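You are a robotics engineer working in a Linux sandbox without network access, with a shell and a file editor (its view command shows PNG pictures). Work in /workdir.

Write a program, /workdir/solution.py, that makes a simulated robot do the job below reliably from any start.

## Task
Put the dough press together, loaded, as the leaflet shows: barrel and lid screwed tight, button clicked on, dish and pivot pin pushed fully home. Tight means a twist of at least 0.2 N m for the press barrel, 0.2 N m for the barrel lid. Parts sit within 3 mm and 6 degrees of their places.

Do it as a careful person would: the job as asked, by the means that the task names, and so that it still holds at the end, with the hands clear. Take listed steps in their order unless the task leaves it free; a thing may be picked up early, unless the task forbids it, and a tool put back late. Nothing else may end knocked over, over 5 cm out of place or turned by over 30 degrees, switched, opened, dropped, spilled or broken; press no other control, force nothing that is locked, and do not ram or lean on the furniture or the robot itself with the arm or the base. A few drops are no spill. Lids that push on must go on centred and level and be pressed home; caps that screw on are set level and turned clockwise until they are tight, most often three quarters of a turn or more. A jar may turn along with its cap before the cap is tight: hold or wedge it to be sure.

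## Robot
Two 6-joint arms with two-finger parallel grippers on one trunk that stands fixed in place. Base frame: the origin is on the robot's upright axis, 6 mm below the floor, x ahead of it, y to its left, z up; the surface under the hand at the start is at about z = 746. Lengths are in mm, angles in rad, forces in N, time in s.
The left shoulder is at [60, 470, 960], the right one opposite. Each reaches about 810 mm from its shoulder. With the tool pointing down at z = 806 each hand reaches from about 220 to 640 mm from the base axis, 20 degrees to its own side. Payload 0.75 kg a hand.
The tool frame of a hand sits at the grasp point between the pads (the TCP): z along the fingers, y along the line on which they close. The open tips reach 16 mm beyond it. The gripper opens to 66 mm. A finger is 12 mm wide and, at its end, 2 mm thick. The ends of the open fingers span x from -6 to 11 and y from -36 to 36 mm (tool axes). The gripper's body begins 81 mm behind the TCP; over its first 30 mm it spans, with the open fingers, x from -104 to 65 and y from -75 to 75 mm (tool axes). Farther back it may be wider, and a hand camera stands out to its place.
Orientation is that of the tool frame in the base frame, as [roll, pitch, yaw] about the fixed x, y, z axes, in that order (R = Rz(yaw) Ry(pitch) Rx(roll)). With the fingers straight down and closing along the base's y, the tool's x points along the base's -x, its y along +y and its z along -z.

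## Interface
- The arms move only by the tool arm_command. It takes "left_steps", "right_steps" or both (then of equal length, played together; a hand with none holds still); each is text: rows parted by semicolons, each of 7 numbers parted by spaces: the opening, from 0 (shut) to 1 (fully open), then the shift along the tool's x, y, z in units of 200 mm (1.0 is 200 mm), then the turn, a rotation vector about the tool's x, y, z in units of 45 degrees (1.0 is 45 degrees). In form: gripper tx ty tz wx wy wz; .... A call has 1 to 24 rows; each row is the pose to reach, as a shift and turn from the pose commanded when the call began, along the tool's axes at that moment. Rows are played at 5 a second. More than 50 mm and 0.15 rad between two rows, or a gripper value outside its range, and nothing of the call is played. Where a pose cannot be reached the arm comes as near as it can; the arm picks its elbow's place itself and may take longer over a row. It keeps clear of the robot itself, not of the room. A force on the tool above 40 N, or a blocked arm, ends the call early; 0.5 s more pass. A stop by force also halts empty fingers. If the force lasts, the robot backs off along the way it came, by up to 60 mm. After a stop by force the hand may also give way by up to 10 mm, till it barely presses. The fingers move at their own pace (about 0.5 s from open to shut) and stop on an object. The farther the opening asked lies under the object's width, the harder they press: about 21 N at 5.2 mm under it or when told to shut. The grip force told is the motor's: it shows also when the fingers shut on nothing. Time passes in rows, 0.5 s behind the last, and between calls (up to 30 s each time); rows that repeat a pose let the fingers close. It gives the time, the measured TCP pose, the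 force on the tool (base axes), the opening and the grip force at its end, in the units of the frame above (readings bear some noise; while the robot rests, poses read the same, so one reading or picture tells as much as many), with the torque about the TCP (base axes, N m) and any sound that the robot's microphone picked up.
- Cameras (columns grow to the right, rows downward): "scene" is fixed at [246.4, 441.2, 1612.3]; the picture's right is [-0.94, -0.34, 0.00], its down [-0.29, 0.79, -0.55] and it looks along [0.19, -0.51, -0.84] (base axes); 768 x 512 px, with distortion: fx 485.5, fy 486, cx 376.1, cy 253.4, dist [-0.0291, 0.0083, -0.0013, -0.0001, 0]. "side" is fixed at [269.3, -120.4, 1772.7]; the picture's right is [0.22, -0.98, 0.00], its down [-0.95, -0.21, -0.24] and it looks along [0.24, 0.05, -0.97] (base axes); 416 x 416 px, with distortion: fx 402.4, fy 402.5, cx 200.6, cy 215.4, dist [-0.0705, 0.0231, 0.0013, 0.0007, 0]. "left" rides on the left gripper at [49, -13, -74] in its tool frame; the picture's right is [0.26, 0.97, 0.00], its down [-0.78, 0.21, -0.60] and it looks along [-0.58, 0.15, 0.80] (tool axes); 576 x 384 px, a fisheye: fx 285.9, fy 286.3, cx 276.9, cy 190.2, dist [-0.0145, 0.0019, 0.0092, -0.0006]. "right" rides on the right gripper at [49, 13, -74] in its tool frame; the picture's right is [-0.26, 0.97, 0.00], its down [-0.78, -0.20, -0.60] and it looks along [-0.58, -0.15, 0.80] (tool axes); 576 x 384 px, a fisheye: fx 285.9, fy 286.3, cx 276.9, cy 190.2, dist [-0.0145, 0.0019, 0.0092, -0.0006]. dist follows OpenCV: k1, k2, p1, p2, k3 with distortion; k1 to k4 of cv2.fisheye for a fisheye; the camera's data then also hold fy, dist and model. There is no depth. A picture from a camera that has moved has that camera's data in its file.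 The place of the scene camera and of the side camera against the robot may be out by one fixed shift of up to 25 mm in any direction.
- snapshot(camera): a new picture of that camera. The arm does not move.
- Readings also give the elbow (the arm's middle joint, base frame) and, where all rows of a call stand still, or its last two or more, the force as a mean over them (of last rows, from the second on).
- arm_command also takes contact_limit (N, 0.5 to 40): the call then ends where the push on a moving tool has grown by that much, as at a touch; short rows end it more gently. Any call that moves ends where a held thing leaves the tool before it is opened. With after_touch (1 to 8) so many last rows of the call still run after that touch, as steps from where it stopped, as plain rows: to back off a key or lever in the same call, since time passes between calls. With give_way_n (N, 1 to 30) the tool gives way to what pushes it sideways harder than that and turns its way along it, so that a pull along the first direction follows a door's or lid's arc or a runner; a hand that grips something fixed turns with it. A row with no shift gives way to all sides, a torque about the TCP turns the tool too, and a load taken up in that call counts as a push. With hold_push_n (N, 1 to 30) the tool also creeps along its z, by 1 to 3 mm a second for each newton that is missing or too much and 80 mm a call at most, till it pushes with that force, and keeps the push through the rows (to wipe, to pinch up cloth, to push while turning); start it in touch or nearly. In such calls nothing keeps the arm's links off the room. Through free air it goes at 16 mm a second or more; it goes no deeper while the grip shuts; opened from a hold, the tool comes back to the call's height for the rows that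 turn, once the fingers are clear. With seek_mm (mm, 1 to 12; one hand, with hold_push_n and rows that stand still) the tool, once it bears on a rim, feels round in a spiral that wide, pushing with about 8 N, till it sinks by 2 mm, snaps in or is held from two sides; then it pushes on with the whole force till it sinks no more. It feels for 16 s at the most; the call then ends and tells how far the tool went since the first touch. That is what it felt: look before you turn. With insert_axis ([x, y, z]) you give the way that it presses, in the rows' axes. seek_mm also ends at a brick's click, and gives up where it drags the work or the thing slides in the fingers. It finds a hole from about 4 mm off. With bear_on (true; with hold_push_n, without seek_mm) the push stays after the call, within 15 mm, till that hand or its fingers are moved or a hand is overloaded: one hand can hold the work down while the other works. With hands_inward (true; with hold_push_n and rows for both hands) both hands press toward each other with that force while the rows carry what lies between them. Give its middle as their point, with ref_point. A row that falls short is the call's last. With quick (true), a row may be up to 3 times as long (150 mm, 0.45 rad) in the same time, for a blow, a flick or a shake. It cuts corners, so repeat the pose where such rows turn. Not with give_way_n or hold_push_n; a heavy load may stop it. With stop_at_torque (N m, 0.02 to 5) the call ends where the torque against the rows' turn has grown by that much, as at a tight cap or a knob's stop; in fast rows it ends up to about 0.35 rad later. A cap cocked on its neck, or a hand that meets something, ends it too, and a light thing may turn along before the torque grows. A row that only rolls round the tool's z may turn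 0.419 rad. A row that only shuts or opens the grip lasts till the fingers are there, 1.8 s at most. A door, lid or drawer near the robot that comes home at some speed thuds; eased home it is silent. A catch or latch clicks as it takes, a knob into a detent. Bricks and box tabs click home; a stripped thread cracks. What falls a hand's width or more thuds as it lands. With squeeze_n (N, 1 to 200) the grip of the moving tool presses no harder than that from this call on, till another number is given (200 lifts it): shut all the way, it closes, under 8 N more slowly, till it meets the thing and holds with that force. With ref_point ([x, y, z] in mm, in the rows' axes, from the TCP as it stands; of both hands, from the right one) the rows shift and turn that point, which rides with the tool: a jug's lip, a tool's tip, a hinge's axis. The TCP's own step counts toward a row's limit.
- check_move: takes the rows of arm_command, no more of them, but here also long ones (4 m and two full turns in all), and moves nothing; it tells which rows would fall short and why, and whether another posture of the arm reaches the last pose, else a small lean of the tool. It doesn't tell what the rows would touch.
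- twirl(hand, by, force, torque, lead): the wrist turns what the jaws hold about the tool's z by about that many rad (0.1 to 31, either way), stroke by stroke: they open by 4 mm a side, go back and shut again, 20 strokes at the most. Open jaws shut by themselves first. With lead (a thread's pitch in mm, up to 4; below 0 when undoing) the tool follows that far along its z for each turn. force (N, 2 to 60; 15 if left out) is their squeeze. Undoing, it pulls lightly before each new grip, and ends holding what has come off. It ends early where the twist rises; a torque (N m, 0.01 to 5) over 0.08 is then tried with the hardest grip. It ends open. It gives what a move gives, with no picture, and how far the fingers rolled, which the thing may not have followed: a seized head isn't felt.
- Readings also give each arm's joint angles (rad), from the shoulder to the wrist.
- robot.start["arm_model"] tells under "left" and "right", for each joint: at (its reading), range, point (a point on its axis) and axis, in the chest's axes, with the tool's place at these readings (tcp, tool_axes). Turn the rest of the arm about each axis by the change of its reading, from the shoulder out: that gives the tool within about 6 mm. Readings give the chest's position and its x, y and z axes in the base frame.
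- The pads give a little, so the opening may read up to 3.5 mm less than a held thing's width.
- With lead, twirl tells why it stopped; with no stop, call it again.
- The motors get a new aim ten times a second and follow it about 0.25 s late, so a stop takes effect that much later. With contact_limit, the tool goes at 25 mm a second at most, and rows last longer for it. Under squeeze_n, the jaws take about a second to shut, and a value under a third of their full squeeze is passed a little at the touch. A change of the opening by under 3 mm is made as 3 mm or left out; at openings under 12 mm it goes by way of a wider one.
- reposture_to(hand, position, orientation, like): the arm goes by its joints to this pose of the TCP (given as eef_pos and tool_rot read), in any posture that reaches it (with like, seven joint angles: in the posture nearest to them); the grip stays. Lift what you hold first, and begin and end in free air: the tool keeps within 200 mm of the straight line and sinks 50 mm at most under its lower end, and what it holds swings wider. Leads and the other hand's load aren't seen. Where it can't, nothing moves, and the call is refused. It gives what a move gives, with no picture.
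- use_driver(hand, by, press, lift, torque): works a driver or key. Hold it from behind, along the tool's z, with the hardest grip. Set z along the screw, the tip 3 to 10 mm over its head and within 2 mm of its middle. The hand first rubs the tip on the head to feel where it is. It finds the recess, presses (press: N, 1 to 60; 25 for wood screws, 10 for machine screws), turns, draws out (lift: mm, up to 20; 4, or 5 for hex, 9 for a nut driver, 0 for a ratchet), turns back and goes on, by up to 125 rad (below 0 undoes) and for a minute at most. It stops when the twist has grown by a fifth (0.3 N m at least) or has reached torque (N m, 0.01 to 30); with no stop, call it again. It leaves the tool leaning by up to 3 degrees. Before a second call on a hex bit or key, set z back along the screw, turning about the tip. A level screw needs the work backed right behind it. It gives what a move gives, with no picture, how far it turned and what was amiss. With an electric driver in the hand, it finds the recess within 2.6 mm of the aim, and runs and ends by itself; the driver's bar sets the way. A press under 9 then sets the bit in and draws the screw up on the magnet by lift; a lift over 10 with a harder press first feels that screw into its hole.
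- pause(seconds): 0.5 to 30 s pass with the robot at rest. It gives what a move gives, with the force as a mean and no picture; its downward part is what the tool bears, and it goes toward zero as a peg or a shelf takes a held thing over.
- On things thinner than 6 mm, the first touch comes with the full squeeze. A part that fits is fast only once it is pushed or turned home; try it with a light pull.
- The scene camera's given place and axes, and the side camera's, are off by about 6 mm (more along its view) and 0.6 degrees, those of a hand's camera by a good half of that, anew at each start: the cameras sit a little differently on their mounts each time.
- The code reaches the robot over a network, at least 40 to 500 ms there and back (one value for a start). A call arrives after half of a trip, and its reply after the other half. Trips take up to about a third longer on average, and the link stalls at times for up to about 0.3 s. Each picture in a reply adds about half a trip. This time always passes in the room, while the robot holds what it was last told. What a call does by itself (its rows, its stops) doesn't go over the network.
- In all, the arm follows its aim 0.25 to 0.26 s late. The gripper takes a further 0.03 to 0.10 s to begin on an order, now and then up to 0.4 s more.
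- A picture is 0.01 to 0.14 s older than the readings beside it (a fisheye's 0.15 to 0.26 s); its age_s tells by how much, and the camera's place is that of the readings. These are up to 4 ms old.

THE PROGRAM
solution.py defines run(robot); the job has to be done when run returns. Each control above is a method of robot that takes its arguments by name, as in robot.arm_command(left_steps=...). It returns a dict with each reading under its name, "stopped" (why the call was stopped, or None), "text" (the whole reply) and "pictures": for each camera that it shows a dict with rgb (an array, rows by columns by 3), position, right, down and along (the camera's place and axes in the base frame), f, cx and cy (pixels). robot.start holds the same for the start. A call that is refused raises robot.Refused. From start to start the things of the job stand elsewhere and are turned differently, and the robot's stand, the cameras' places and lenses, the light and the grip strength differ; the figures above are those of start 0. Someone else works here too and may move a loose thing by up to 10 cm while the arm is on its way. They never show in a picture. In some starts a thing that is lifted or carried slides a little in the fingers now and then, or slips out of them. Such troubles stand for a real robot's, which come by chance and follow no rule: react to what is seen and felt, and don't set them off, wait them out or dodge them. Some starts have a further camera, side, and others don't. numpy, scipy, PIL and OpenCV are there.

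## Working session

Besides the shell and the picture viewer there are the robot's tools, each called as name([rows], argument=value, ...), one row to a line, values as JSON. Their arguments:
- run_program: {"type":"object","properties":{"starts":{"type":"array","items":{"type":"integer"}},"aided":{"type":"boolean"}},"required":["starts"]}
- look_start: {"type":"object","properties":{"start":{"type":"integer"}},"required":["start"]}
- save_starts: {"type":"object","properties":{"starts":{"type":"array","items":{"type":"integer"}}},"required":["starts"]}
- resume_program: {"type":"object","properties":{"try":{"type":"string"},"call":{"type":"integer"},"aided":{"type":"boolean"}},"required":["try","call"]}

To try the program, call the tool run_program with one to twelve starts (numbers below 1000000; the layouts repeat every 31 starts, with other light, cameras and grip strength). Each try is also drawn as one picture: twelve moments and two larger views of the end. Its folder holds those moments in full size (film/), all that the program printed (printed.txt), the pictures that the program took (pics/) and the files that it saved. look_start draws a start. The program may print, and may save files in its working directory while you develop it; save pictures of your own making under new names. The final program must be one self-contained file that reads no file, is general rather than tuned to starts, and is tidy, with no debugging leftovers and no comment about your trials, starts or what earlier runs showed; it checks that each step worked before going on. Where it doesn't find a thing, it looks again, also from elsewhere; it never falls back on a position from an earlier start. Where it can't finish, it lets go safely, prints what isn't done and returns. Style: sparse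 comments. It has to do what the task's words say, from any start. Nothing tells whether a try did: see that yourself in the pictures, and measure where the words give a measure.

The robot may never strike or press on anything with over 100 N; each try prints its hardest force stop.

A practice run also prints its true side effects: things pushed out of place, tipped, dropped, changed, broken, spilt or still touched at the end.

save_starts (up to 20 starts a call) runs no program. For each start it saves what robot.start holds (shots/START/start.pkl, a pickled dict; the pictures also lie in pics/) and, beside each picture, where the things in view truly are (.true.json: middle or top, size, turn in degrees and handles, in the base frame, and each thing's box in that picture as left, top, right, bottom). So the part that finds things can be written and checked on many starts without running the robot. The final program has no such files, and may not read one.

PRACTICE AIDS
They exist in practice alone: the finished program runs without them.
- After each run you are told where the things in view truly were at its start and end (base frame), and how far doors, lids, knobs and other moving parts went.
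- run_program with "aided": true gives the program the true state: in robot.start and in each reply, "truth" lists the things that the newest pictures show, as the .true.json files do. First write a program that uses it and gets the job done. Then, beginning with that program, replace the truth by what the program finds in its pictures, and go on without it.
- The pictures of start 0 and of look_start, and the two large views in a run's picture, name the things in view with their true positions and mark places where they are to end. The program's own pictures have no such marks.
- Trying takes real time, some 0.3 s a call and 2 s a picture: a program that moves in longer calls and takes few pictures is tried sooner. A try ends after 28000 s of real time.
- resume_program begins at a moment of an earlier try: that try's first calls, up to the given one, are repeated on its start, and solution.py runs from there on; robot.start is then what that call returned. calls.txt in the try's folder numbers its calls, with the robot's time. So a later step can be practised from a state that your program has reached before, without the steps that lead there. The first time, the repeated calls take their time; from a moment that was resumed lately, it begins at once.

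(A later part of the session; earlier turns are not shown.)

```bash
cd /workdir && cat src/j_handling.py src/m_run.py src/g_parts.py
```

```text
# ---------------------------------------------------------------- picking up and setting down

HOVER = 45
MOST_LOAD = 13.5  # N m that a shoulder can still raise
HOLDERS = {DOUGH: SAUCER, PIN: CRADLE}
FEELERS = [0 * UP, 0 * UP, *circle(5, 1.4)[[0, 2, 4, 1, 3]], *circle(7, 2.8)[[0, 3, 6, 2, 5, 1, 4]], 0 * UP, 0 * UP]


def above(tools, height=HOVER):
    """Tool poses raised along their pads."""
    return moved(tools, unit(UP - tools[..., :3, 1] * tools[..., 2:3, 1]) * height)


def strain(arm, tools):
    """How awkward each tool pose is for the arm; infinite without a margin to its limits."""
    q = arm.inverse(tools) - .01 * arm.errors[:6]
    within = ((q > [-2.9, -1.7, .52, -2.9, .28, -2.85]) & (q < [2.9, 1.205, 2.9, 2.9, 2.08, 2.85])).all(-1)
    within &= (tools[..., 2, 2] < -.4) & (abs(tools[..., 2, 1]) < .66)
    over = np.maximum(abs(q[..., 1:]) * [1, -1, 1, -1, 1] + [-1.1, .95, -.8, .6, -2.3], 0) ** 2 @ [150, 6, 1, 5, 2]
    leaning = np.arccos(np.minimum(-tools[..., 2, 2], 1)) ** 2 + 8 * tools[..., 2, 1] ** 2
    return np.where(within, leaning + over + .05 * abs(q[..., 5]), np.inf)


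def best_tool(bench, arm, thing, grasp, poses, way=None):
    """The cost and the tool pose that suit the grasp best, for the thing in any of the poses; way holds offsets to pass."""
    tools, obstacles, best = np.array(poses) @ grasp, bench.poses([thing]), (np.inf, None)
    passed = np.array([tools, above(tools)]) if way is None else moved(tools, way[:, None])
    costs, touched = strain(arm, passed).max(0), [thing, HOLDERS.get(thing), *bench.fitted]
    weight = thing.weight * any(grasp is lift for lift in thing.grasps)
    for i in np.argsort(costs):
        if costs[i] >= best[0]:
            break
        on_table, postures = way is None and tools[i, 2, 3] < bench.table + 60, [arm.solve(tool) for tool in passed[:, i]]
        gap = min(bench.clearance(arm, q, thing.opening, {**obstacles, thing: tool @ inv(grasp)}, touched, tips=on_table)
                  for q, tool in zip(postures, passed[:, i]))
        if gap > 3:
            load = max(arm.loads(q)[1] + weight * arm.loads(q, AT_PADS)[1] for q in postures) if weight > 1 else 0
            cost = costs[i] + 2 * max(1 - gap / 16, 0) ** 2 + 3 * max(load + .9 - MOST_LOAD, 0) ** 2
            if load < MOST_LOAD and cost < best[0]:
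                best = cost, tools[i]
    return best


def grips(bench, thing, pose, grasps=None):
    """All ways to take the thing at the pose, as cost, arm, grasp and tool pose; the cheapest first."""
    found = []
    for arm, grasp in itertools.product(bench.arms, grasps or thing.grasps):
        cost, tool = best_tool(bench, arm, thing, grasp, pose @ thing.twins)
        if tool is not None:
            found.append((cost, arm, grasp, tool))
    return sorted(found, key=first)


def take_hold(bench, thing, arm, grasp, tool):
    """Looks closely and grips; gives the tool pose."""
    arm.opening = OPEN
    bench.travel(arm, above(tool))
    for height in (HOVER - 6, HOVER - 12):
        planned = bench.loose[thing]
        fit = find_near(View(bench, arm), thing, planned, 6)
        if fit.score < .5:
            raise Trouble(f'the {thing.name} is not where it was')
        bench.loose[thing], change = fit.world, (fit.world - planned)[:3, 3]
        tool = moved(tool, change) if thing.spins_at(planned) else fit.world @ inv(planned) @ tool
        arm.glide(above(tool, height), 4, .6)
        if norm(change) < 8:
            break
    arm.opening = thing.opening
    arm.glide(above(tool, 8), 8, .6)
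    arm.glide(tool, 4, .1)
    arm.grip(0, thing.squeeze)
    if not thing.fills(arm.width):
        raise Trouble(f'the grip missed the {thing.name}')
    arm.hold, arm.grasp = inv(grasp), grasp
    if thing is DIE:
        arm.hold = arm.hold @ rz(heading(inv(tool @ arm.hold) @ fit.world))
    return tool


def feed(arm, tool, way, tip, enough, inside=0, lead=6, watch=None):
    """Advances the held part till its tip is enough mm short of where the tool pose puts it, or rests nearer than inside.

    Where it catches sooner, it tries beside and a little harder. watch gives the tool pose anew after each step.
    Tells whether it got there.
    """
    def offset():
        miss = place((arm.tool() - tool) @ arm.hold, tip)
        return -miss @ way, miss - (miss @ way) * way

    deepest, aside, trim, catches = offset()[0], np.zeros(3), np.zeros(3), []
    while deepest > enough:
        ahead = lead * min(1 + len(catches) / 8, 1.5)
        arm.glide(moved(tool, aside + trim - way * (max(deepest, enough + 1) - ahead)), 2)
        tool = watch() if watch else tool
        short, beside = offset()
        note('feed', short, beside, aside); tell(arm.held)  #D
        if short > max(deepest - 1.5, enough):
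            tries = sum(catch < short + 3 for catch in catches)
            if short < inside or tries == len(FEELERS):
                return short < inside
            catches.append(min(deepest, short))
            trim = np.clip(trim + .6 * (aside - beside), -2.5, 2.5)
            aside = place(swing(UP, way), FEELERS[tries])
            arm.glide(moved(tool, aside + trim - way * (short + 3)), 3)
        deepest = min(deepest, short)
    return True


def pick(bench, thing, arm, grasp, tool):
    """Lifts the thing; where it does not come up, it is put back and counts as heavier."""
    tool = take_hold(bench, thing, arm, grasp, tool)
    arm.held, arm.burden, pose = thing, thing.weight, bench.loose.pop(thing)
    try:
        free = pose[2, 3] < bench.table + 60 or feed(arm, above(tool), UP, thing.middle, HOVER - 20)
        if free and arm.glide(above(tool), 10, .5)[2] > -20:
            return View(bench, arm).find_held()
    except Stopped:
        if not thing.fills(arm.width):
            raise
    bench.loose[thing], thing.weight = pose, thing.weight + .6
    arm.glide(tool)
    release(arm, thing.opening)
    raise Trouble(f'the {thing.name} cannot be lifted')


def release(arm, opening, way=None):
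    """Eases off, opens and draws back."""
    arm.relax()
    arm.grip(min(OPEN, max(opening, arm.width + 8)))
    arm.held, tool = None, arm.tool()
    for share in (1, .6, .3):
        arm.haven = above(tool, share * HOVER) if way is None else moved(tool, share * way)
        if arm.solve(arm.haven) is not None:
            arm.glide(arm.haven, 10, .3)
            return


def carrying(arm, pose):
    """The tool pose that brings the held thing to the pose."""
    return pose @ rz(heading(arm.grasp @ arm.hold) if arm.held.twins is SPINS else 0) @ inv(arm.hold)


def set_down(bench, arm, pose):
    thing, tool = arm.held, carrying(arm, pose)
    bench.travel(arm, shift(z=HOVER) @ tool)
    arm.glide(shift(z=8) @ tool, 10, .6)
    for depth in (3, 6, 9):
        if arm.glide(shift(z=-depth) @ tool, 3)[2] > 1.5:
            break
    bench.loose[thing] = tool @ arm.hold
    release(arm, thing.opening)


def room_around(things, points):
    return np.min([footprint_gap(thing, pose, points).min(-1) for thing, pose in things], axis=0)


def free_spots(bench, thing, zones, towards):
    """Poses on the table in which the thing keeps clear of the others and of the zones; near and roomy ones first."""
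    grid, spots = np.array(list(itertools.product(range(250, 620, 15), range(-330, 430, 15), [bench.table]))), []
    for pose in (SPINS[:1] if thing.spins_at(thing.rests[0]) else SPINS[::2]) @ thing.rests[0]:
        corners = place(pose, thing.points)
        points = grid[:, None] + corners[np.unique((corners[:, :2] / 12).round(), axis=0, return_index=True)[1]]
        room = room_around([*bench.poses([thing]).items(), *zones], points)
        costs = norm(grid[:, :2] - towards, axis=1) + 5 * np.maximum(38 - room, 0)
        costs[(room < 14) | (bench.ground.gap(points).max(1) > 8)] = np.inf
        while costs.min() < np.inf:
            spots.append((costs.min(), moved(pose, grid[costs.argmin()])))
            costs[norm(grid - grid[costs.argmin()], axis=1) < 28] = np.inf
    return [pose for _, pose in sorted(spots, key=first)]


def find_spot(bench, thing, takes, zones, towards, onward=lambda arm, grasp: 0):
    """Chooses a grip and a free spot from which the thing can be taken up again; onward prices that next grip."""
    def cheapest(options, spot):
        best = np.inf, None, None
        for option in options:
            if option[0] < best[0]:
                cost, tool = best_tool(bench, option[1], thing, option[2], spot @ thing.twins)
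                best = min(best, (cost + option[0], option, tool), key=first)
        return best

    plans, retakes = [], sorted(((onward(*grip), *grip) for grip in itertools.product(bench.arms, thing.grasps)), key=first)
    for rank, spot in enumerate(free_spots(bench, thing, zones, towards)[:400]):
        later, _, _ = cheapest(retakes, spot)
        cost, take, goal = cheapest(takes * int(later < np.inf), spot)
        if cost < np.inf:
            plans.append((cost + later + .15 * len(plans), take, goal @ inv(take[2])))
            if min(map(first, plans)) < 1.5 + .5 * len(plans):
                break
    if not plans:
        raise Blocked(f'no place to move the {thing.name} to')
    note('ASIDE', thing.name, min(plans, key=first)[1][1].side, '->', min(plans, key=first)[2][:3, 3], 'cost', min(plans, key=first)[0], 'tried', rank)  #D
    return min(plans, key=first)[1:]


def set_aside(bench, thing, *wishes):
    takes = grips(bench, thing, bench.loose[thing])
    if not takes:
        raise Blocked(f'the {thing.name} is out of reach')
    (_, arm, grasp, tool), spot = find_spot(bench, thing, takes, *wishes)
    pick(bench, thing, arm, grasp, tool)
    set_down(bench, arm, spot)


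def draw_nearer(bench, thing):
    """Slides a thing out from where it cannot be lifted."""
    pose, others = bench.loose[thing], bench.poses([thing]).items()
    points, plans = place(pose, thing.points), []
    takes, need = grips(bench, thing, pose, thing.drags)[:6], min(12, room_around(others, points) - 1)
    for step in np.concatenate([circle(12, length) for length in (35, 70, 110)]) if takes else ():
        if room_around(others, points + np.linspace(0, step, 8)[1:, None]).min() > need:
            later = min([grip[0] for grip in grips(bench, thing, moved(pose, step))] + [20 + step[0] / 10])
            for _, arm, grasp, tool in takes:
                cost = sum(best_tool(bench, arm, thing, grasp, [moved(tool @ inv(grasp), step * share)])[0] for share in (0, .5, 1))
                plans.append((cost / 3 + later + (2 * abs(step @ tool[:3, 1]) + norm(step)) / 150, arm, grasp, tool, step))
    cost, arm, grasp, tool, step = min(plans, key=first, default=[np.inf] * 5)
    if cost == np.inf:
        raise Blocked(f'the {thing.name} is out of reach')
    note('DRAW', thing.name, arm.side, step, 'cost', cost)  #D
    tool = take_hold(bench, thing, arm, grasp, tool)
    miss = arm.glide(moved(tool, step + UP), 6)
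    bench.loose[thing] = moved(bench.loose[thing], step + miss * [1, 1, 0])
    release(arm, thing.opening)
# ---------------------------------------------------------------- the whole job

STEPS = {'placing the stand': place_stand, 'the dish': slide_dish_in, 'the die': seat_die, 'the barrel': screw_barrel_on,
         'the dough': load_dough, 'the plunger': insert_plunger, 'the lid': screw_lid_on, 'the button': click_button_on,
         'the lever': lay_lever_in, 'the pin': push_pin_home}


def wake(bench):
    for arm in bench.arms[::-1]:
        mounted = find_mount(arm, Picture(bench.robot.start['pictures'][arm.side]))
        arm.restart(arm.solve(aimed((340, -440 * arm.sign, bench.table + 315), 0, 0)))
        note('mount', mounted)  #D
        if not mounted:
            find_mount(arm, View(bench, arm).picture)


def take_stock(bench):
    """Measures the stand with both arms, seeking it anew where it has gone, and then finds the loose things."""
    for _ in range(4):
        if all(measure_stand(bench, [arm], 2 if bench.ground else 5) for arm in bench.arms):
            return look_around(bench)
        bench.calibration.disturb(25, .2, find_stand(bench) @ inv(bench.stand))
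    raise Trouble('the stand cannot be measured')


def fallen(bench, thing, pose):
    return moved(pose, UP * (bench.table - place(pose, thing.points)[:, 2].min()))


def back_off(bench):
    """Brings the hands into free air, and puts down what they carry."""
    for arm in bench.arms:
        if arm.held and not arm.held.fills(arm.width):
            bench.loose[arm.held] = fallen(bench, arm.held, arm.tool() @ arm.hold)
            arm.held, arm.burden = None, 0
        if not arm.held and arm.opening == 0 and arm.width > 4:
            arm.relax()
            arm.grip(min(OPEN, arm.width + 18))
        if arm.haven is not None:
            arm.glide(arm.haven, 6)
    for arm in bench.arms:
        if arm.held:
            put_by(bench, arm)


def attempt(bench, step, fresh):
    for left in range(6)[::-1]:
        try:
            if fresh:
                back_off(bench)
                take_stock(bench)
            return step(bench)
        except (Trouble, bench.robot.Refused) as trouble:
            note('TROUBLE', repr(trouble), where(trouble))  #D
            fresh = True
            if not left:
                raise


def run(robot):
    bench, left = Bench(robot), list(STEPS)
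    try:
        wake(bench)
        while left:
            note('=====', left[0])  #D
            attempt(bench, STEPS[left[0]], bench.ground is None)
            left.pop(0)
    except (Trouble, robot.Refused) as trouble:
        print(f'Gave up because {trouble}. Not done: {", ".join(left)}.')
        with contextlib.suppress(Trouble, robot.Refused):
            back_off(bench)
    for arm in bench.arms:
        with contextlib.suppress(Trouble, robot.Refused):
            bench.park(arm)
# ---------------------------------------------------------------- the things

def pinches(point, azimuths, tilts, depth=0):
    """Grasps with the pads at the point, or depth mm past it, as the tool's poses in the part's frame."""
    return [aimed(point, rad(azimuth), rad(tilt)) @ shift(z=depth) @ inv(PAD) for azimuth in azimuths for tilt in tilts]


class Thing:
    """rests are its poses on the table, the usual one first; twins are the turns that leave it the same.

    It can be lifted by its grasps, and slid by its drags.
    """

    def __init__(self, name, shape, rests=(np.eye(4),), twins=(np.eye(4),), width=0., grasps=(), drags=(), squeeze=200, weight=0):
        self.name, self.shape, self.rests, self.twins, self.weight = name, shape, rests, twins, weight
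        self.width, self.grasps, self.drags, self.squeeze, self.opening = width, grasps, drags, squeeze, min(OPEN, width + 18)
        eyes = np.array([(1, 1, 1), (-1, -1, 1), (1, -1, -1), (-1, 1, -1)]) * 900.
        points = np.concatenate([edge[0] for solid in shape for eye in eyes for edge in solid.edges(eye, 12)])
        self.points = points[np.unique((points / 4).round(), axis=0, return_index=True)[1]]
        self.middle = (points.min(0) + points.max(0)) / 2
        self.radius = norm(points - self.middle, axis=1).max()

    def gap(self, pose, points, limit=60.):
        local = (points - pose[:3, 3]) @ pose[:3, :3]
        local = local[norm(local - self.middle, axis=1) < self.radius + limit]
        return min(limit, *(solid.gap(local).min() for solid in self.shape)) if len(local) else limit

    def fills(self, width):
        return -(10 if self.squeeze < 10 else 5) < width - self.width < 4

    def spins_at(self, pose):
        return self.twins is SPINS and abs(pose[2, 2]) > .9


FLIP = rx(np.pi)
SPINS = rz(rad(np.arange(0, 360, 15)))
TILTS = (0, 12, 22, 32, 42, 50, -15, -30)

# The stand's origin lies on the table under the ring, with the column towards +x.
PIVOT = shift(72.3, 0, 193.5)
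STAND = Thing('stand', [
    Box('red', (-60, 105), (-75, 65), (3.7, 13), 1), Box('red', (56.8, 89.8), (-12.95, 12.95), (13, 175.4), 1),
    Box('red', (58.5, 90.1), (7, 13.4), (175.4, 205.8)), Box('red', (58.5, 90.1), (-7, -13.4), (175.4, 205.8)),
    Box('red', (81, 91.3), (-7, 7), (175.4, 204.2)), Box('red', (30, 56.8), (-10.9, 10.9), (44.7, 61)),
    Tube('red', 32, (50.3, 61.2), 20), Tube('steel', 24.35, (61.2, 69.1), 19.75),
    Box('red', (-34, -31), (-71, 42), (13, 16.5)), Box('red', (31, 34), (-71, 42), (13, 16.5)),
    Box('red', (-31, 31), (36.8, 42.3), (13, 21.5)),
    *(Placed(Holes(3.7), PIVOT @ shift(y=-13.4 * side) @ rx(side * np.pi / 2)) for side in (-1, 1))])

DISH_RIMS = [Rim('white', (27.6, 56.6), 7.9, 17, 1, 0), Rim('white', (24.9, 53.9), 5.2, 17, -1, 0),
             Rim('grey', (26.3, 55.3), 6.9, 1, 1, -1)]
DISH = Thing('dish', DISH_RIMS + [Hull(np.concatenate([edge[0] for rim in DISH_RIMS[::2] for edge in rim.edges(None, 6)]))],
             twins=SPINS[::12], width=55, grasps=pinches((0, -40, 11), (90, 270), (0, 12, 22, 32, -15, -30)))
DIE = Thing('die', [Tube('grey', 23.8, (3.8, 14.4), bevel=.6), Tube('grey', 19, (0, 3.8)),
                    Placed(Holes(1.15, np.concatenate([circle(max(1, 6 * i), 5.75 * i) for i in range(4)])), shift(z=14.4))],
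            twins=SPINS, width=47.6, grasps=pinches((0, 0, 12), [0], TILTS), weight=.7)
BARREL_GRASPS = pinches((0, 0, 9), [0], (-35, -45, -55, -65, 35, 45, 55), 12)
BARREL = Thing('barrel', [Tube('gold', 28.45, (-38, 38), 25.1, .5)],
               [shift(z=28.7) @ ry(np.pi / 2), shift(z=38), shift(z=38) @ FLIP], SPINS, 57,
               BARREL_GRASPS + [FLIP @ grasp for grasp in BARREL_GRASPS],
               [rz(rad(roll)) @ grasp for roll in (0, 5, 10) for z in (-29, 0, 29) for grasp in pinches((0, 0, z), [0], range(-140, -30, 10))],
               weight=3.7)
DOUGH = Thing('dough', [Tube('green', 21.7, (4.5, 36.2)), Tube('green', 17.6, (36.2, 40.2)), Tube('green', 17.6, (0, 4.5))],
              twins=SPINS, width=43.4, grasps=pinches((0, 0, 33), [0], TILTS), squeeze=4)
PLUNGER = Thing('plunger', [Tube('white', 24.7, (0, 7.2), bevel=.6), Tube('grey', 6, (7.2, 57), bevel=1.5)],
                twins=SPINS, width=12, grasps=pinches((0, 0, 36), [0], TILTS))
LID = Thing('lid', [Tube('gold', 28.8, (5.2, 19), 6.6, 1), Tube('gold', 24, (0, 5.2), 6.6)],
            twins=SPINS, width=57.2, grasps=pinches((0, 0, 14), [0], TILTS), weight=2)
BUTTON = Thing('button', [Tube('black', 13.85, (0, 16.3), bevel=.8)],
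               twins=SPINS, width=27.7, grasps=pinches((0, 0, 10), [0], TILTS))
LEVER_HOLE = shift(88.2)
LEVER = Thing('lever', [Box('red', (-24.2, 96.2), (-6.1, 6.1), (-7.85, 7.85), .6), Ball('black', 13.95, (-81.5, 0, 0)),
                        Placed(Tube('grey', 5.5, (-69, -24.2)), ry(np.pi / 2)),
                        *(Placed(Holes(3.45), LEVER_HOLE @ shift(y=-6.1 * side) @ rx(side * np.pi / 2)) for side in (-1, 1))],
              [shift(z=11) @ ry(rad(2.2))], width=12.2, grasps=pinches((12, 0, 1), (0, 180), TILTS + (-42,)),
              drags=[rx(rad(roll)) @ grasp for roll in (0, -13, 13, -24, 24) for x in (-15, 50, 86)
                     for grasp in pinches((x, 0, 2 + abs(roll) / 6), (0, 180), TILTS[:6])], weight=2.3)
PIN = Thing('pin', placed([Tube('black', 9.75, (-25.5, -8.4), bevel=.8), Tube('grey', 3, (-8.4, 25.6), bevel=1)], ry(np.pi / 2)),
            [shift(z=9.75)], rx(rad([0, -12, 12, -24, 24])), 19.5, pinches((-17, 0, 0), (0, 180), TILTS))
CRADLE = Thing('cradle', [Box('wood', (-32.4, 27.8), (-25.2, 25.2), (0, 3)),
                          *(Box('wood', (7.9, 21.7), (3.4 * side, 25.2 * side), (3, 15.4)) for side in (-1, 1))])
IN_CRADLE, ON_SAUCER = shift(z=14.4), shift(z=5)
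SAUCER = Thing('saucer', [Tube('white', 45, (9, 13), 36), Tube('white', 36, (0, 5))])
LEAFLET = Thing('leaflet', [Placed(Box('white', (0, 3), (-210, 210), (0, 280)), ry(rad(20)))])
LANE = Thing('dish lane', [Box('none', (-30, 30), (-160, -75), (0, 20))])
COLUMN = Thing('column', STAND.shape[1:5])
FINGERS = Thing('fingers', [Tube('none', 30, (-60, -50)), Tube('none', 14, (6, 16))])
HAND = Thing('hand', [Box('none', *ends) for ends in PALM] + finger_solids(30))
```

```bash
cd /workdir && cat src/e_arm.py src/h_bench.py
```

```text
# ---------------------------------------------------------------- one arm

LOWEST = np.array([-3, -1.75, .36, -3, -1.78, -3])
HIGHEST = np.array([3, 1.218, 3, 3, 2.14, 3])
FLANGE = shift(199.7) @ ry(np.pi / 2)
# Rough masses along the arm: the link that carries each, its place there, its weight in N.
WEIGHTS = ((1, (30, 0, 150), 8), (2, (150, 0, 0), 9), (3, (0, 0, 0), 3), (5, (75, 0, 8), 8))
AT_PADS = [(5, (211, 0, 0), 1)]
DEAD_BAND = np.array([2.1, 6.8, 5.8, 2.7, 2.9, 2.7])
SAG, SLACK = np.array([0, -2.53, 0, -13, -7, 0]), np.array([0, -1.8, -5.9, 0, 0, 0])
GIVE = np.array([0, 3.7, 3, 12, 12, 0])


def aimed(point, azimuth, tilt, roll=0.):
    """A tool pose that points down, then leans by tilt to point along the azimuth."""
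    return frame(rz(azimuth) @ ry(np.pi - tilt) @ rz(roll), point)


class Arm:
    """Joint vectors are in the motors' terms; poses are true ones, as far as calibrated."""

    def __init__(self, robot, side):
        self.robot, self.side, self.sign = robot, side, 1 if side == 'right' else -1
        self.shoulder = np.array([60, -470. * self.sign, 960])
        self.errors = np.zeros(16)
        self.opening, self.held, self.hold, self.grasp, self.haven = OPEN, None, None, None, None
        self.burden, self.heard = 0, ''
        self.take(robot.start)
        self.order = self.aim = self.q
        self.sense, self.bias, self.free, self.adrift = np.zeros(6), np.zeros((2, 6)), True, True
        picture = Picture(robot.start['pictures'][side])
        self.mount = inv(self.links(self.q)[-1]) @ picture.pose

    def links(self, q):
        chain = [frame(rz(q[0]), self.shoulder)]
        for step in (ry(q[1]), frame(ry(q[2] - np.pi / 2), (59.55, 0, 300)), frame(rx(q[3]), (300, 0, 0)),
                     ry(q[4]), rx(q[5]), FLANGE):
            chain.append(chain[-1] @ step)
        return chain

    def loads(self, q, weights=WEIGHTS):
        """Gravity's torque on each joint in N m."""
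        chain = np.array(self.links(q))
        axes = chain[range(6), :3, (2, 1, 1, 0, 1, 0)]
        torque = np.zeros(6)
        for link, spot, weight in weights:
            arm = place(chain[link], spot) - chain[:link + 1, :3, 3]
            torque[:link + 1] += weight / 1000 * (arm[:, 0] * axes[:link + 1, 1] - arm[:, 1] * axes[:link + 1, 0])
        return torque

    def bend(self, q, errors):
        return .01 * (errors[:6] + np.r_[0, errors[6:10], 0] * self.loads(q))

    def tool(self, q=None, errors=None):
        q, errors = self.q if q is None else q, self.errors if errors is None else errors
        return self.links(q + self.bend(q, errors))[-1] @ twist(errors[10:] * TWIST_UNITS)

    def camera(self, q=None):
        return self.tool(q) @ self.mount

    def inverse(self, poses, flip=1):
        """Joint angles for poses of the ideal arm, elbow up; not numbers beyond its reach."""
        wrist = poses[..., :3, 3] - 199.7 * poses[..., :3, 2] - self.shoulder
        x, y, z = wrist[..., 0], wrist[..., 1], wrist[..., 2]
        upper, offset = np.hypot(59.55, 300), np.arctan2(59.55, 300)
        cosine = (x * x + y * y + z * z - upper ** 2 - 300 ** 2) / (600 * upper)
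        elbow, waist = np.arccos(np.where(abs(cosine) < 1, cosine, np.nan)), np.arctan2(y, x)
        pitch = np.arctan2(np.hypot(x, y), z) - np.arctan2(300 * np.sin(elbow), upper + 300 * cosine) - offset
        M = flip * ry(np.pi / 2 - pitch - elbow - offset) @ rz(-waist) @ poses @ ry(-np.pi / 2)
        return np.stack([waist, pitch, elbow + offset, np.arctan2(M[..., 1, 0], -M[..., 2, 0]),
                         flip * np.arccos(np.clip(flip * M[..., 0, 0], -1, 1)), np.arctan2(M[..., 0, 1], M[..., 0, 2])], -1)

    def solve(self, pose):
        """Joint angles that bring the true tool to the pose; None where that cannot be."""
        q = self.inverse(pose @ inv(twist(self.errors[10:] * TWIST_UNITS)))
        q = q - self.bend(q - .01 * self.errors[:6], self.errors)
        return q if ((q > LOWEST) & (q < HIGHEST)).all() and q[4] > .2 else None

    def reach(self, pose):
        q = self.solve(pose)
        if q is None:
            raise Trouble(f'a pose is beyond the {self.side} arm')
        return q

    def bearing(self, point):
        return np.arctan2(point[1] - self.shoulder[1], point[0] - self.shoulder[0])

    def take(self, reply):
        def reading(name):
            return np.array(reply[f'{self.side}_{name}'], float)

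        q = np.delete(reading('joint angles'), 2) * [self.sign, 1, 1, self.sign, 1, self.sign]
        finer = self.inverse(frame(Rotation.from_euler('xyz', reading('tool_rot')).as_matrix(), reading('eef_pos')), np.sign(q[4]))
        self.q = finer if abs(finer - q).max() < .003 else q
        self.width, self.torque = float(reading('gripper_width')), -reading('moment') @ self.links(q)[-1][:3, 2]
        self.heard += reply.get('heard') or ''
        self.force, self.moment = reading('contact_force'), reading('moment')  #D
        self.reply = reply  #D

    def restart(self, q):
        """Goes to the joint angles by an absolute order, on which the relative rows then build."""
        pose = self.links(q)[-1]
        like = np.insert(q * [self.sign, 1, 1, self.sign, 1, self.sign], 2, 0)
        self.take(self.robot.reposture_to(hand=self.side, position=pose[:3, 3].tolist(), like=like.tolist(),
                                          orientation=Rotation.from_matrix(pose[:3, :3]).as_euler('xyz').tolist()))
        self.order, self.aim, self.sense, self.free, self.adrift = q, self.q, np.zeros(6), True, False

    def send(self, orders, **options):
        """Plays joint orders as rows, adding rows in between where they lie too far apart."""
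        rows, last = [], self.order
        for order in orders:
            for count in itertools.count(1):
                poses = [self.links(q)[-1] for q in np.linspace(last, order, count + 1)]
                steps = np.array([untwist(inv(a) @ b) for a, b in zip(poses, poses[1:])])
                if norm(steps[:, :3], axis=1).max() < 47 and norm(steps[:, 3:], axis=1).max() < .145:
                    break
            rows += zip(np.linspace(last, order, count + 1)[1:], poses[1:])
            last = order
        for start in range(0, len(rows), 24):
            part, origin = rows[start:start + 24], inv(self.links(self.order)[-1])
            table = [np.r_[self.opening / OPEN, untwist(origin @ pose) / np.repeat([200, np.pi / 4], 3)] for _, pose in part]
            text = ';'.join(' '.join(f'{value:.6f}' for value in row) for row in table)
            before = self.q  #D
            reply = self.robot.arm_command(**{self.side + '_steps': text}, **options)
            self.take(reply)
            self.order = part[-1][0]
            LOG.append(('move', self.side, before, np.array([o for o, _ in part]), self.q, {k: v for k, v in reply.items() if k != 'pictures'}))  #D
            if reply['stopped'] or 'out of reach' in reply['text']:
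                note('STOP', sound(reply))  #D
                for arm in (self, self.partner):
                    arm.take(reply)
                    arm.order, arm.aim, arm.free, arm.adrift = arm.q, arm.q, True, True
                raise Stopped(f'the {self.side} arm stopped: {reply["stopped"] or "out of reach"}')

    def lag(self, q, sense):
        """How far each joint stays behind its order, for the sense in which it last moved."""
        loads, extra = self.loads(q), self.burden * self.loads(q, AT_PADS)
        band = DEAD_BAND + [0, 1.41 * abs(loads[1] + extra[1]), 0, 0, 0, 0]
        learnt = (self.bias[0] * (1 - sense) + self.bias[1] * (1 + sense)) / 2
        return (band * sense + SAG * loads - GIVE * extra + SLACK) / 1000 + learnt

    def follow(self, path, learn=0., **options):
        """Runs through joint vectors, leading each joint by its lag; in free air it learns from what is left."""
        orders, last = [], self.q if self.free else self.aim
        for q in path:
            moves = abs(q - last) > np.array([.6, 2, 1.5, 1.5, 1.5, 2]) / 1000
            self.sense = np.where(moves, np.sign(q - last), self.sense)
            last = np.where(moves, q, last)
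            orders.append(np.minimum(q + self.lag(q, self.sense), HIGHEST))
        self.aim, self.free = path[-1], learn > 0
        self.send(orders + orders[-1:], **options)
        share = np.array([self.sense <= 0, self.sense >= 0]) * .7 + .3
        self.bias = np.clip(self.bias + learn * share * np.clip(self.aim - self.q, -.01, .01), -.02, .02)

    def line(self, start, end, pace):
        """Joint vectors along a straight line, pace mm apart; None where it leaves the reach."""
        length = max(norm(end[:3, 3] - start[:3, 3]), 100 * norm(untwist(inv(start) @ end)[3:]))
        path = [self.solve(between(start, end, t)) for t in np.linspace(0, 1, 2 + int(length / pace))[1:]]
        return None if any(q is None for q in path) or abs(np.diff([self.aim] + path, axis=0)).max() > 1 else path

    def glide(self, pose, pace=8, learn=0.):
        """Goes straight to the pose, and tells by how much the tool misses it."""
        path = self.line(self.tool(self.q if self.free else self.aim), pose, pace)
        if path is None:
            raise Trouble(f'a pose is beyond the {self.side} arm')
        self.follow(path, learn)
        miss = self.tool()[:3, 3] - pose[:3, 3]
        note('glide', self.side, pose[:3, 3], 'miss', miss, deg(untwist(self.tool() @ inv(pose))[3:]), 'F', self.force, self.moment, 'w', self.width, sound(self.reply))  #D
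        return miss

    def jab(self, by):
        """Darts by the shift and back."""
        self.follow([self.reach(moved(self.tool(self.aim), by))] * 3 + [self.aim])

    def settle(self, pose, pace=4):
        """Glides to a pose in free air, and corrects what is left."""
        for _ in range(3):
            if norm(self.glide(pose, pace, .6)) < 1.8:
                break

    def grip(self, opening, squeeze=200):
        self.opening = opening
        self.send([self.order] * (3 if opening else 5 if squeeze > 30 else 12), squeeze_n=squeeze)
        note('grip', self.side, opening, self.width, self.reply[self.side + '_finger_force'], sound(self.reply))  #D

    def relax(self):
        """Takes back whatever the arm pushes or pulls with."""
        self.aim, self.free, self.burden = self.q, True, 0
        self.send([self.q + self.lag(self.q, self.sense * .6)])
# ---------------------------------------------------------------- the workplace and moving about in it

TABLE = 746.
PLATFORM = Box('none', (-300, 179), (-700, 700), (0, 838))


class Bench:
    """Where things are: loose ones in the base frame, fitted ones in the stand's."""

    def __init__(self, robot):
        self.robot, self.loose, self.fitted, self.ground, self.wrong_ends = robot, {}, {}, None, []
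        self.arms = self.left, self.right = [Arm(robot, side) for side in ('left', 'right')]
        self.left.partner, self.right.partner = self.right, self.left
        self.calibration = Calibration(self.arms, shift(2000, 0, TABLE))
        self.viewpoints = itertools.cycle([(0, 0), (-30, -30), (20, 50), (-50, 70), (40, -60)])

    @property
    def stand(self):
        return self.calibration.stand()

    @property
    def table(self):
        return self.calibration.state[34]

    @property
    def press(self):
        """The stand's shape with the large parts that are fitted to it."""
        return STAND.shape + [solid for thing in (BARREL, LID) if thing in self.fitted for solid in placed(thing.shape, self.fitted[thing])]

    def poses(self, without=()):
        stand = self.stand
        poses = {STAND: stand, **self.loose, **{thing: stand @ pose for thing, pose in self.fitted.items()}}
        return {thing: pose for thing, pose in poses.items() if thing not in without}

    def supposing(self, stand, without=()):
        """A copy for planning, with the stand elsewhere."""
        other = copy.copy(self)
        other.calibration, other.loose = Calibration(self.arms, stand), self.poses([STAND, *self.fitted, *without])
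        return other

    def clearance(self, arm, q, opening, poses, touched=(), floor=None, tips=True):
        """The least gap between the arm and the things; the fingers may come close to the touched ones."""
        if q is None:
            return -np.inf
        tool, chain = arm.tool(q), arm.links(q)
        fingers, palm = place(tool, finger_points(opening, tips)), place(tool, PALM_POINTS)
        forearm = np.linspace(chain[2][:3, 3], chain[3][:3, 3], 10)
        gaps = [palm[:, 2].min() - self.table - 12, PLATFORM.gap(palm).min() + 5, PLATFORM.gap(fingers).min() + 12]
        if floor is not None:
            if arm.held:
                fingers = np.r_[fingers, place(tool @ arm.hold, arm.held.points)]
            gaps.append(fingers[:, 2].min() - self.table - floor)
        for thing, pose in poses.items():
            gaps.append(thing.gap(pose, palm if thing in touched else np.r_[palm, fingers], 30))
            if thing.radius > 90:
                gaps.append(thing.gap(pose, forearm, 70) - 35)
        return min(gaps)

    def route(self, arm, goal):
        """Joint vectors to pass on the way to the goal, as low as keeps clear of everything."""
        poses = {**self.poses(), HAND: arm.partner.tool()}

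        def room(q):
            return self.clearance(arm, q, max(arm.width, arm.opening), poses, floor=15)

        def raised(q, up, back, side):
            return np.clip(q + [side, -up - back, 1.7 * back, 0, up - .7 * back, 0], np.r_[LOWEST[:4], .25, -3], HIGHEST)

        need = min(14, room(arm.q) - 1.5, room(goal) - 1.5)
        lifts = [(0, 0, 0), (.1, 0, 0), (.2, 0, 0), (.35, 0, 0), (.1, .3, 0), (.3, .3, 0), (.5, .2, 0)]
        lifts += [(up, back, side) for up, back in ((.03, 0), (.12, .1), (.25, .2)) for side in (-.15, .15)]
        starts, ends = ([raised(q, *lift) for lift in lifts] for q in (arm.q, goal))

        def free(a, b):
            samples = np.linspace(a, b, 2 + int(abs(b - a) @ [40, 40, 25, 14, 14, 8]))
            return all(room(q) > need for start in range(4) for q in samples[start::4])

        leave, arrive = functools.cache(lambda i: free(arm.q, starts[i])), functools.cache(lambda i: free(ends[i], goal))
        for i, j in sorted(itertools.product(range(len(lifts)), repeat=2), key=lambda pair: np.abs([lifts[k] for k in pair]).sum()):
            if leave(i) and arrive(j) and free(starts[i], ends[j]):
                return [starts[i]] * (i > 0) + [ends[j]] * (j > 0) + [goal]
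        raise Blocked(f'no free way for the {arm.side} arm')

    def travel(self, arm, pose, alone=True):
        goal = arm.reach(pose)
        if alone:
            self.park(arm.partner)
        if arm.adrift:
            arm.restart(arm.q + arm.lag(arm.q, np.zeros(6)))
        *corners, goal = self.route(arm, goal)
        before = ([arm.q] + corners)[-1]
        ease = (before - goal) * min(.5, .1 / (abs(before - goal) * [2, 2, 2, 1, 1, .5] + 1e-6).max())
        arm.free, arm.haven = True, None
        arm.follow([q for q in corners for _ in range(2)] + [goal + ease, goal + ease / 3, goal], learn=.2)
        arm.haven = pose
        note('travel', arm.side, pose[:3, 3], 'q', goal, 'vias', len(corners), 'miss', arm.tool()[:3, 3] - pose[:3, 3], 'w', arm.width, sound(arm.reply))  #D

    def park(self, arm):
        """Swings the arm out to its own side."""
        if arm.q[0] * arm.sign > .25:
            self.travel(arm, aimed((380, -440 * arm.sign, self.table + 230), 0, rad(10)), alone=False)
```

```bash
cd /workdir && grep -E "TROUBLE|TIGHTEN|JAB|SEEN|=====|FETCH|ASIDE|DRAW" runs/039_start4/out.txt | cut -c1-170 | head -70; python3 tools/show.py 039_start4:593
```

```text
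203 ===== the barrel
203 DRAW barrel left [-95.26  55.     0.  ] cost 7.34
214 FETCH barrel left tilt 45.00 cost 3.30 seat 0.68 0.44
237 ASIDE barrel left -> [385.   195.   760.24] cost 3.19 tried 5
244 FETCH barrel left tilt -135.00 cost 2.47 seat 0.68 0.44
271 SEEN barrel [-0.25 -1.51  6.18] [-0.3  0.  -0. ] 0.96
333 TIGHTEN [0.2  0.37 0.36 0.37 0.4  0.42 0.38] 57.40
340 SEEN barrel [-0.23 -1.07  0.2 ] [-0.48  0.1  -0.  ] 0.96
341 ===== the dough
341 FETCH dough left tilt -0.00 cost 0.12 seat 0.06 0.06
368 ===== the plunger
368 FETCH plunger left tilt -22.00 cost 0.69 seat 0.15 0.05
396 SEEN plunger [ 0.23 -0.05  4.06] [ 0.16 -0.05  0.  ] 0.77
397 ===== the lid
397 ASIDE lid right -> [295.   -90.   731.56] cost 0.10 tried 0
413 FETCH lid left tilt -12.00 cost 0.19 seat 0.06 0.06
442 SEEN lid [-0.04 -0.46  5.3 ] [ 0.56 -0.12  0.  ] 0.78
473 TIGHTEN [0.06 0.06 0.04] 55.90
522 TIGHTEN [0.11 0.35 0.32 0.37 0.41 0.46] 55.90
528 SEEN lid [ 0.07 -0.31  0.31] [ 0.62 -0.09  0.  ] 0.81
529 ===== the button
529 FETCH button right tilt -22.00 cost 1.48 seat 0.56 0.05
562 SEEN button [-1.33  0.24  0.49] [ 0.3  -0.78  0.  ] 0.92
568 JAB 22 snap
571 ===== the lever
571 DRAW lever right [-30.31 -17.5    0.  ] cost 1.55
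582 FETCH lever right tilt -32.00 cost 1.17 seat 0.35 0.10
593 TROUBLE Trouble('the stand is not where it was') lay_lever_in>line_up>sight
595 ASIDE lever right -> [ 340.   -105.    742.56] cost 1.43 tried 1
637 FETCH lever right tilt -32.00 cost 1.16 seat 0.35 0.10
650 TROUBLE Trouble('the stand is not where it was') lay_lever_in>line_up>sight
652 ASIDE lever right -> [ 340.   -105.    742.38] cost 1.43 tried 1
694 FETCH lever right tilt -32.00 cost 1.16 seat 0.35 0.10
707 TROUBLE Trouble('the stand is not where it was') lay_lever_in>line_up>sight
709 ASIDE lever right -> [ 340.   -105.    742.27] cost 1.43 tried 1
751 FETCH lever right tilt -32.00 cost 1.17 seat 0.35 0.10
759 TROUBLE Stopped('the right arm stopped: stopped in row 6 (right hand): the held thing left the tool; the commanded pose is now the measured one') lay_lever_in>fetch>p
796 FETCH lever right tilt -32.00 cost 1.17 seat 0.35 0.10
855 TROUBLE Trouble('the lever is not in its place') lay_lever_in>inspect>unfit
888 FETCH lever left tilt -12.00 cost 0.26 seat 0.10 0.10
890 TROUBLE Trouble('the lever is not where it was') lay_lever_in>fetch>pick>take_hold
```

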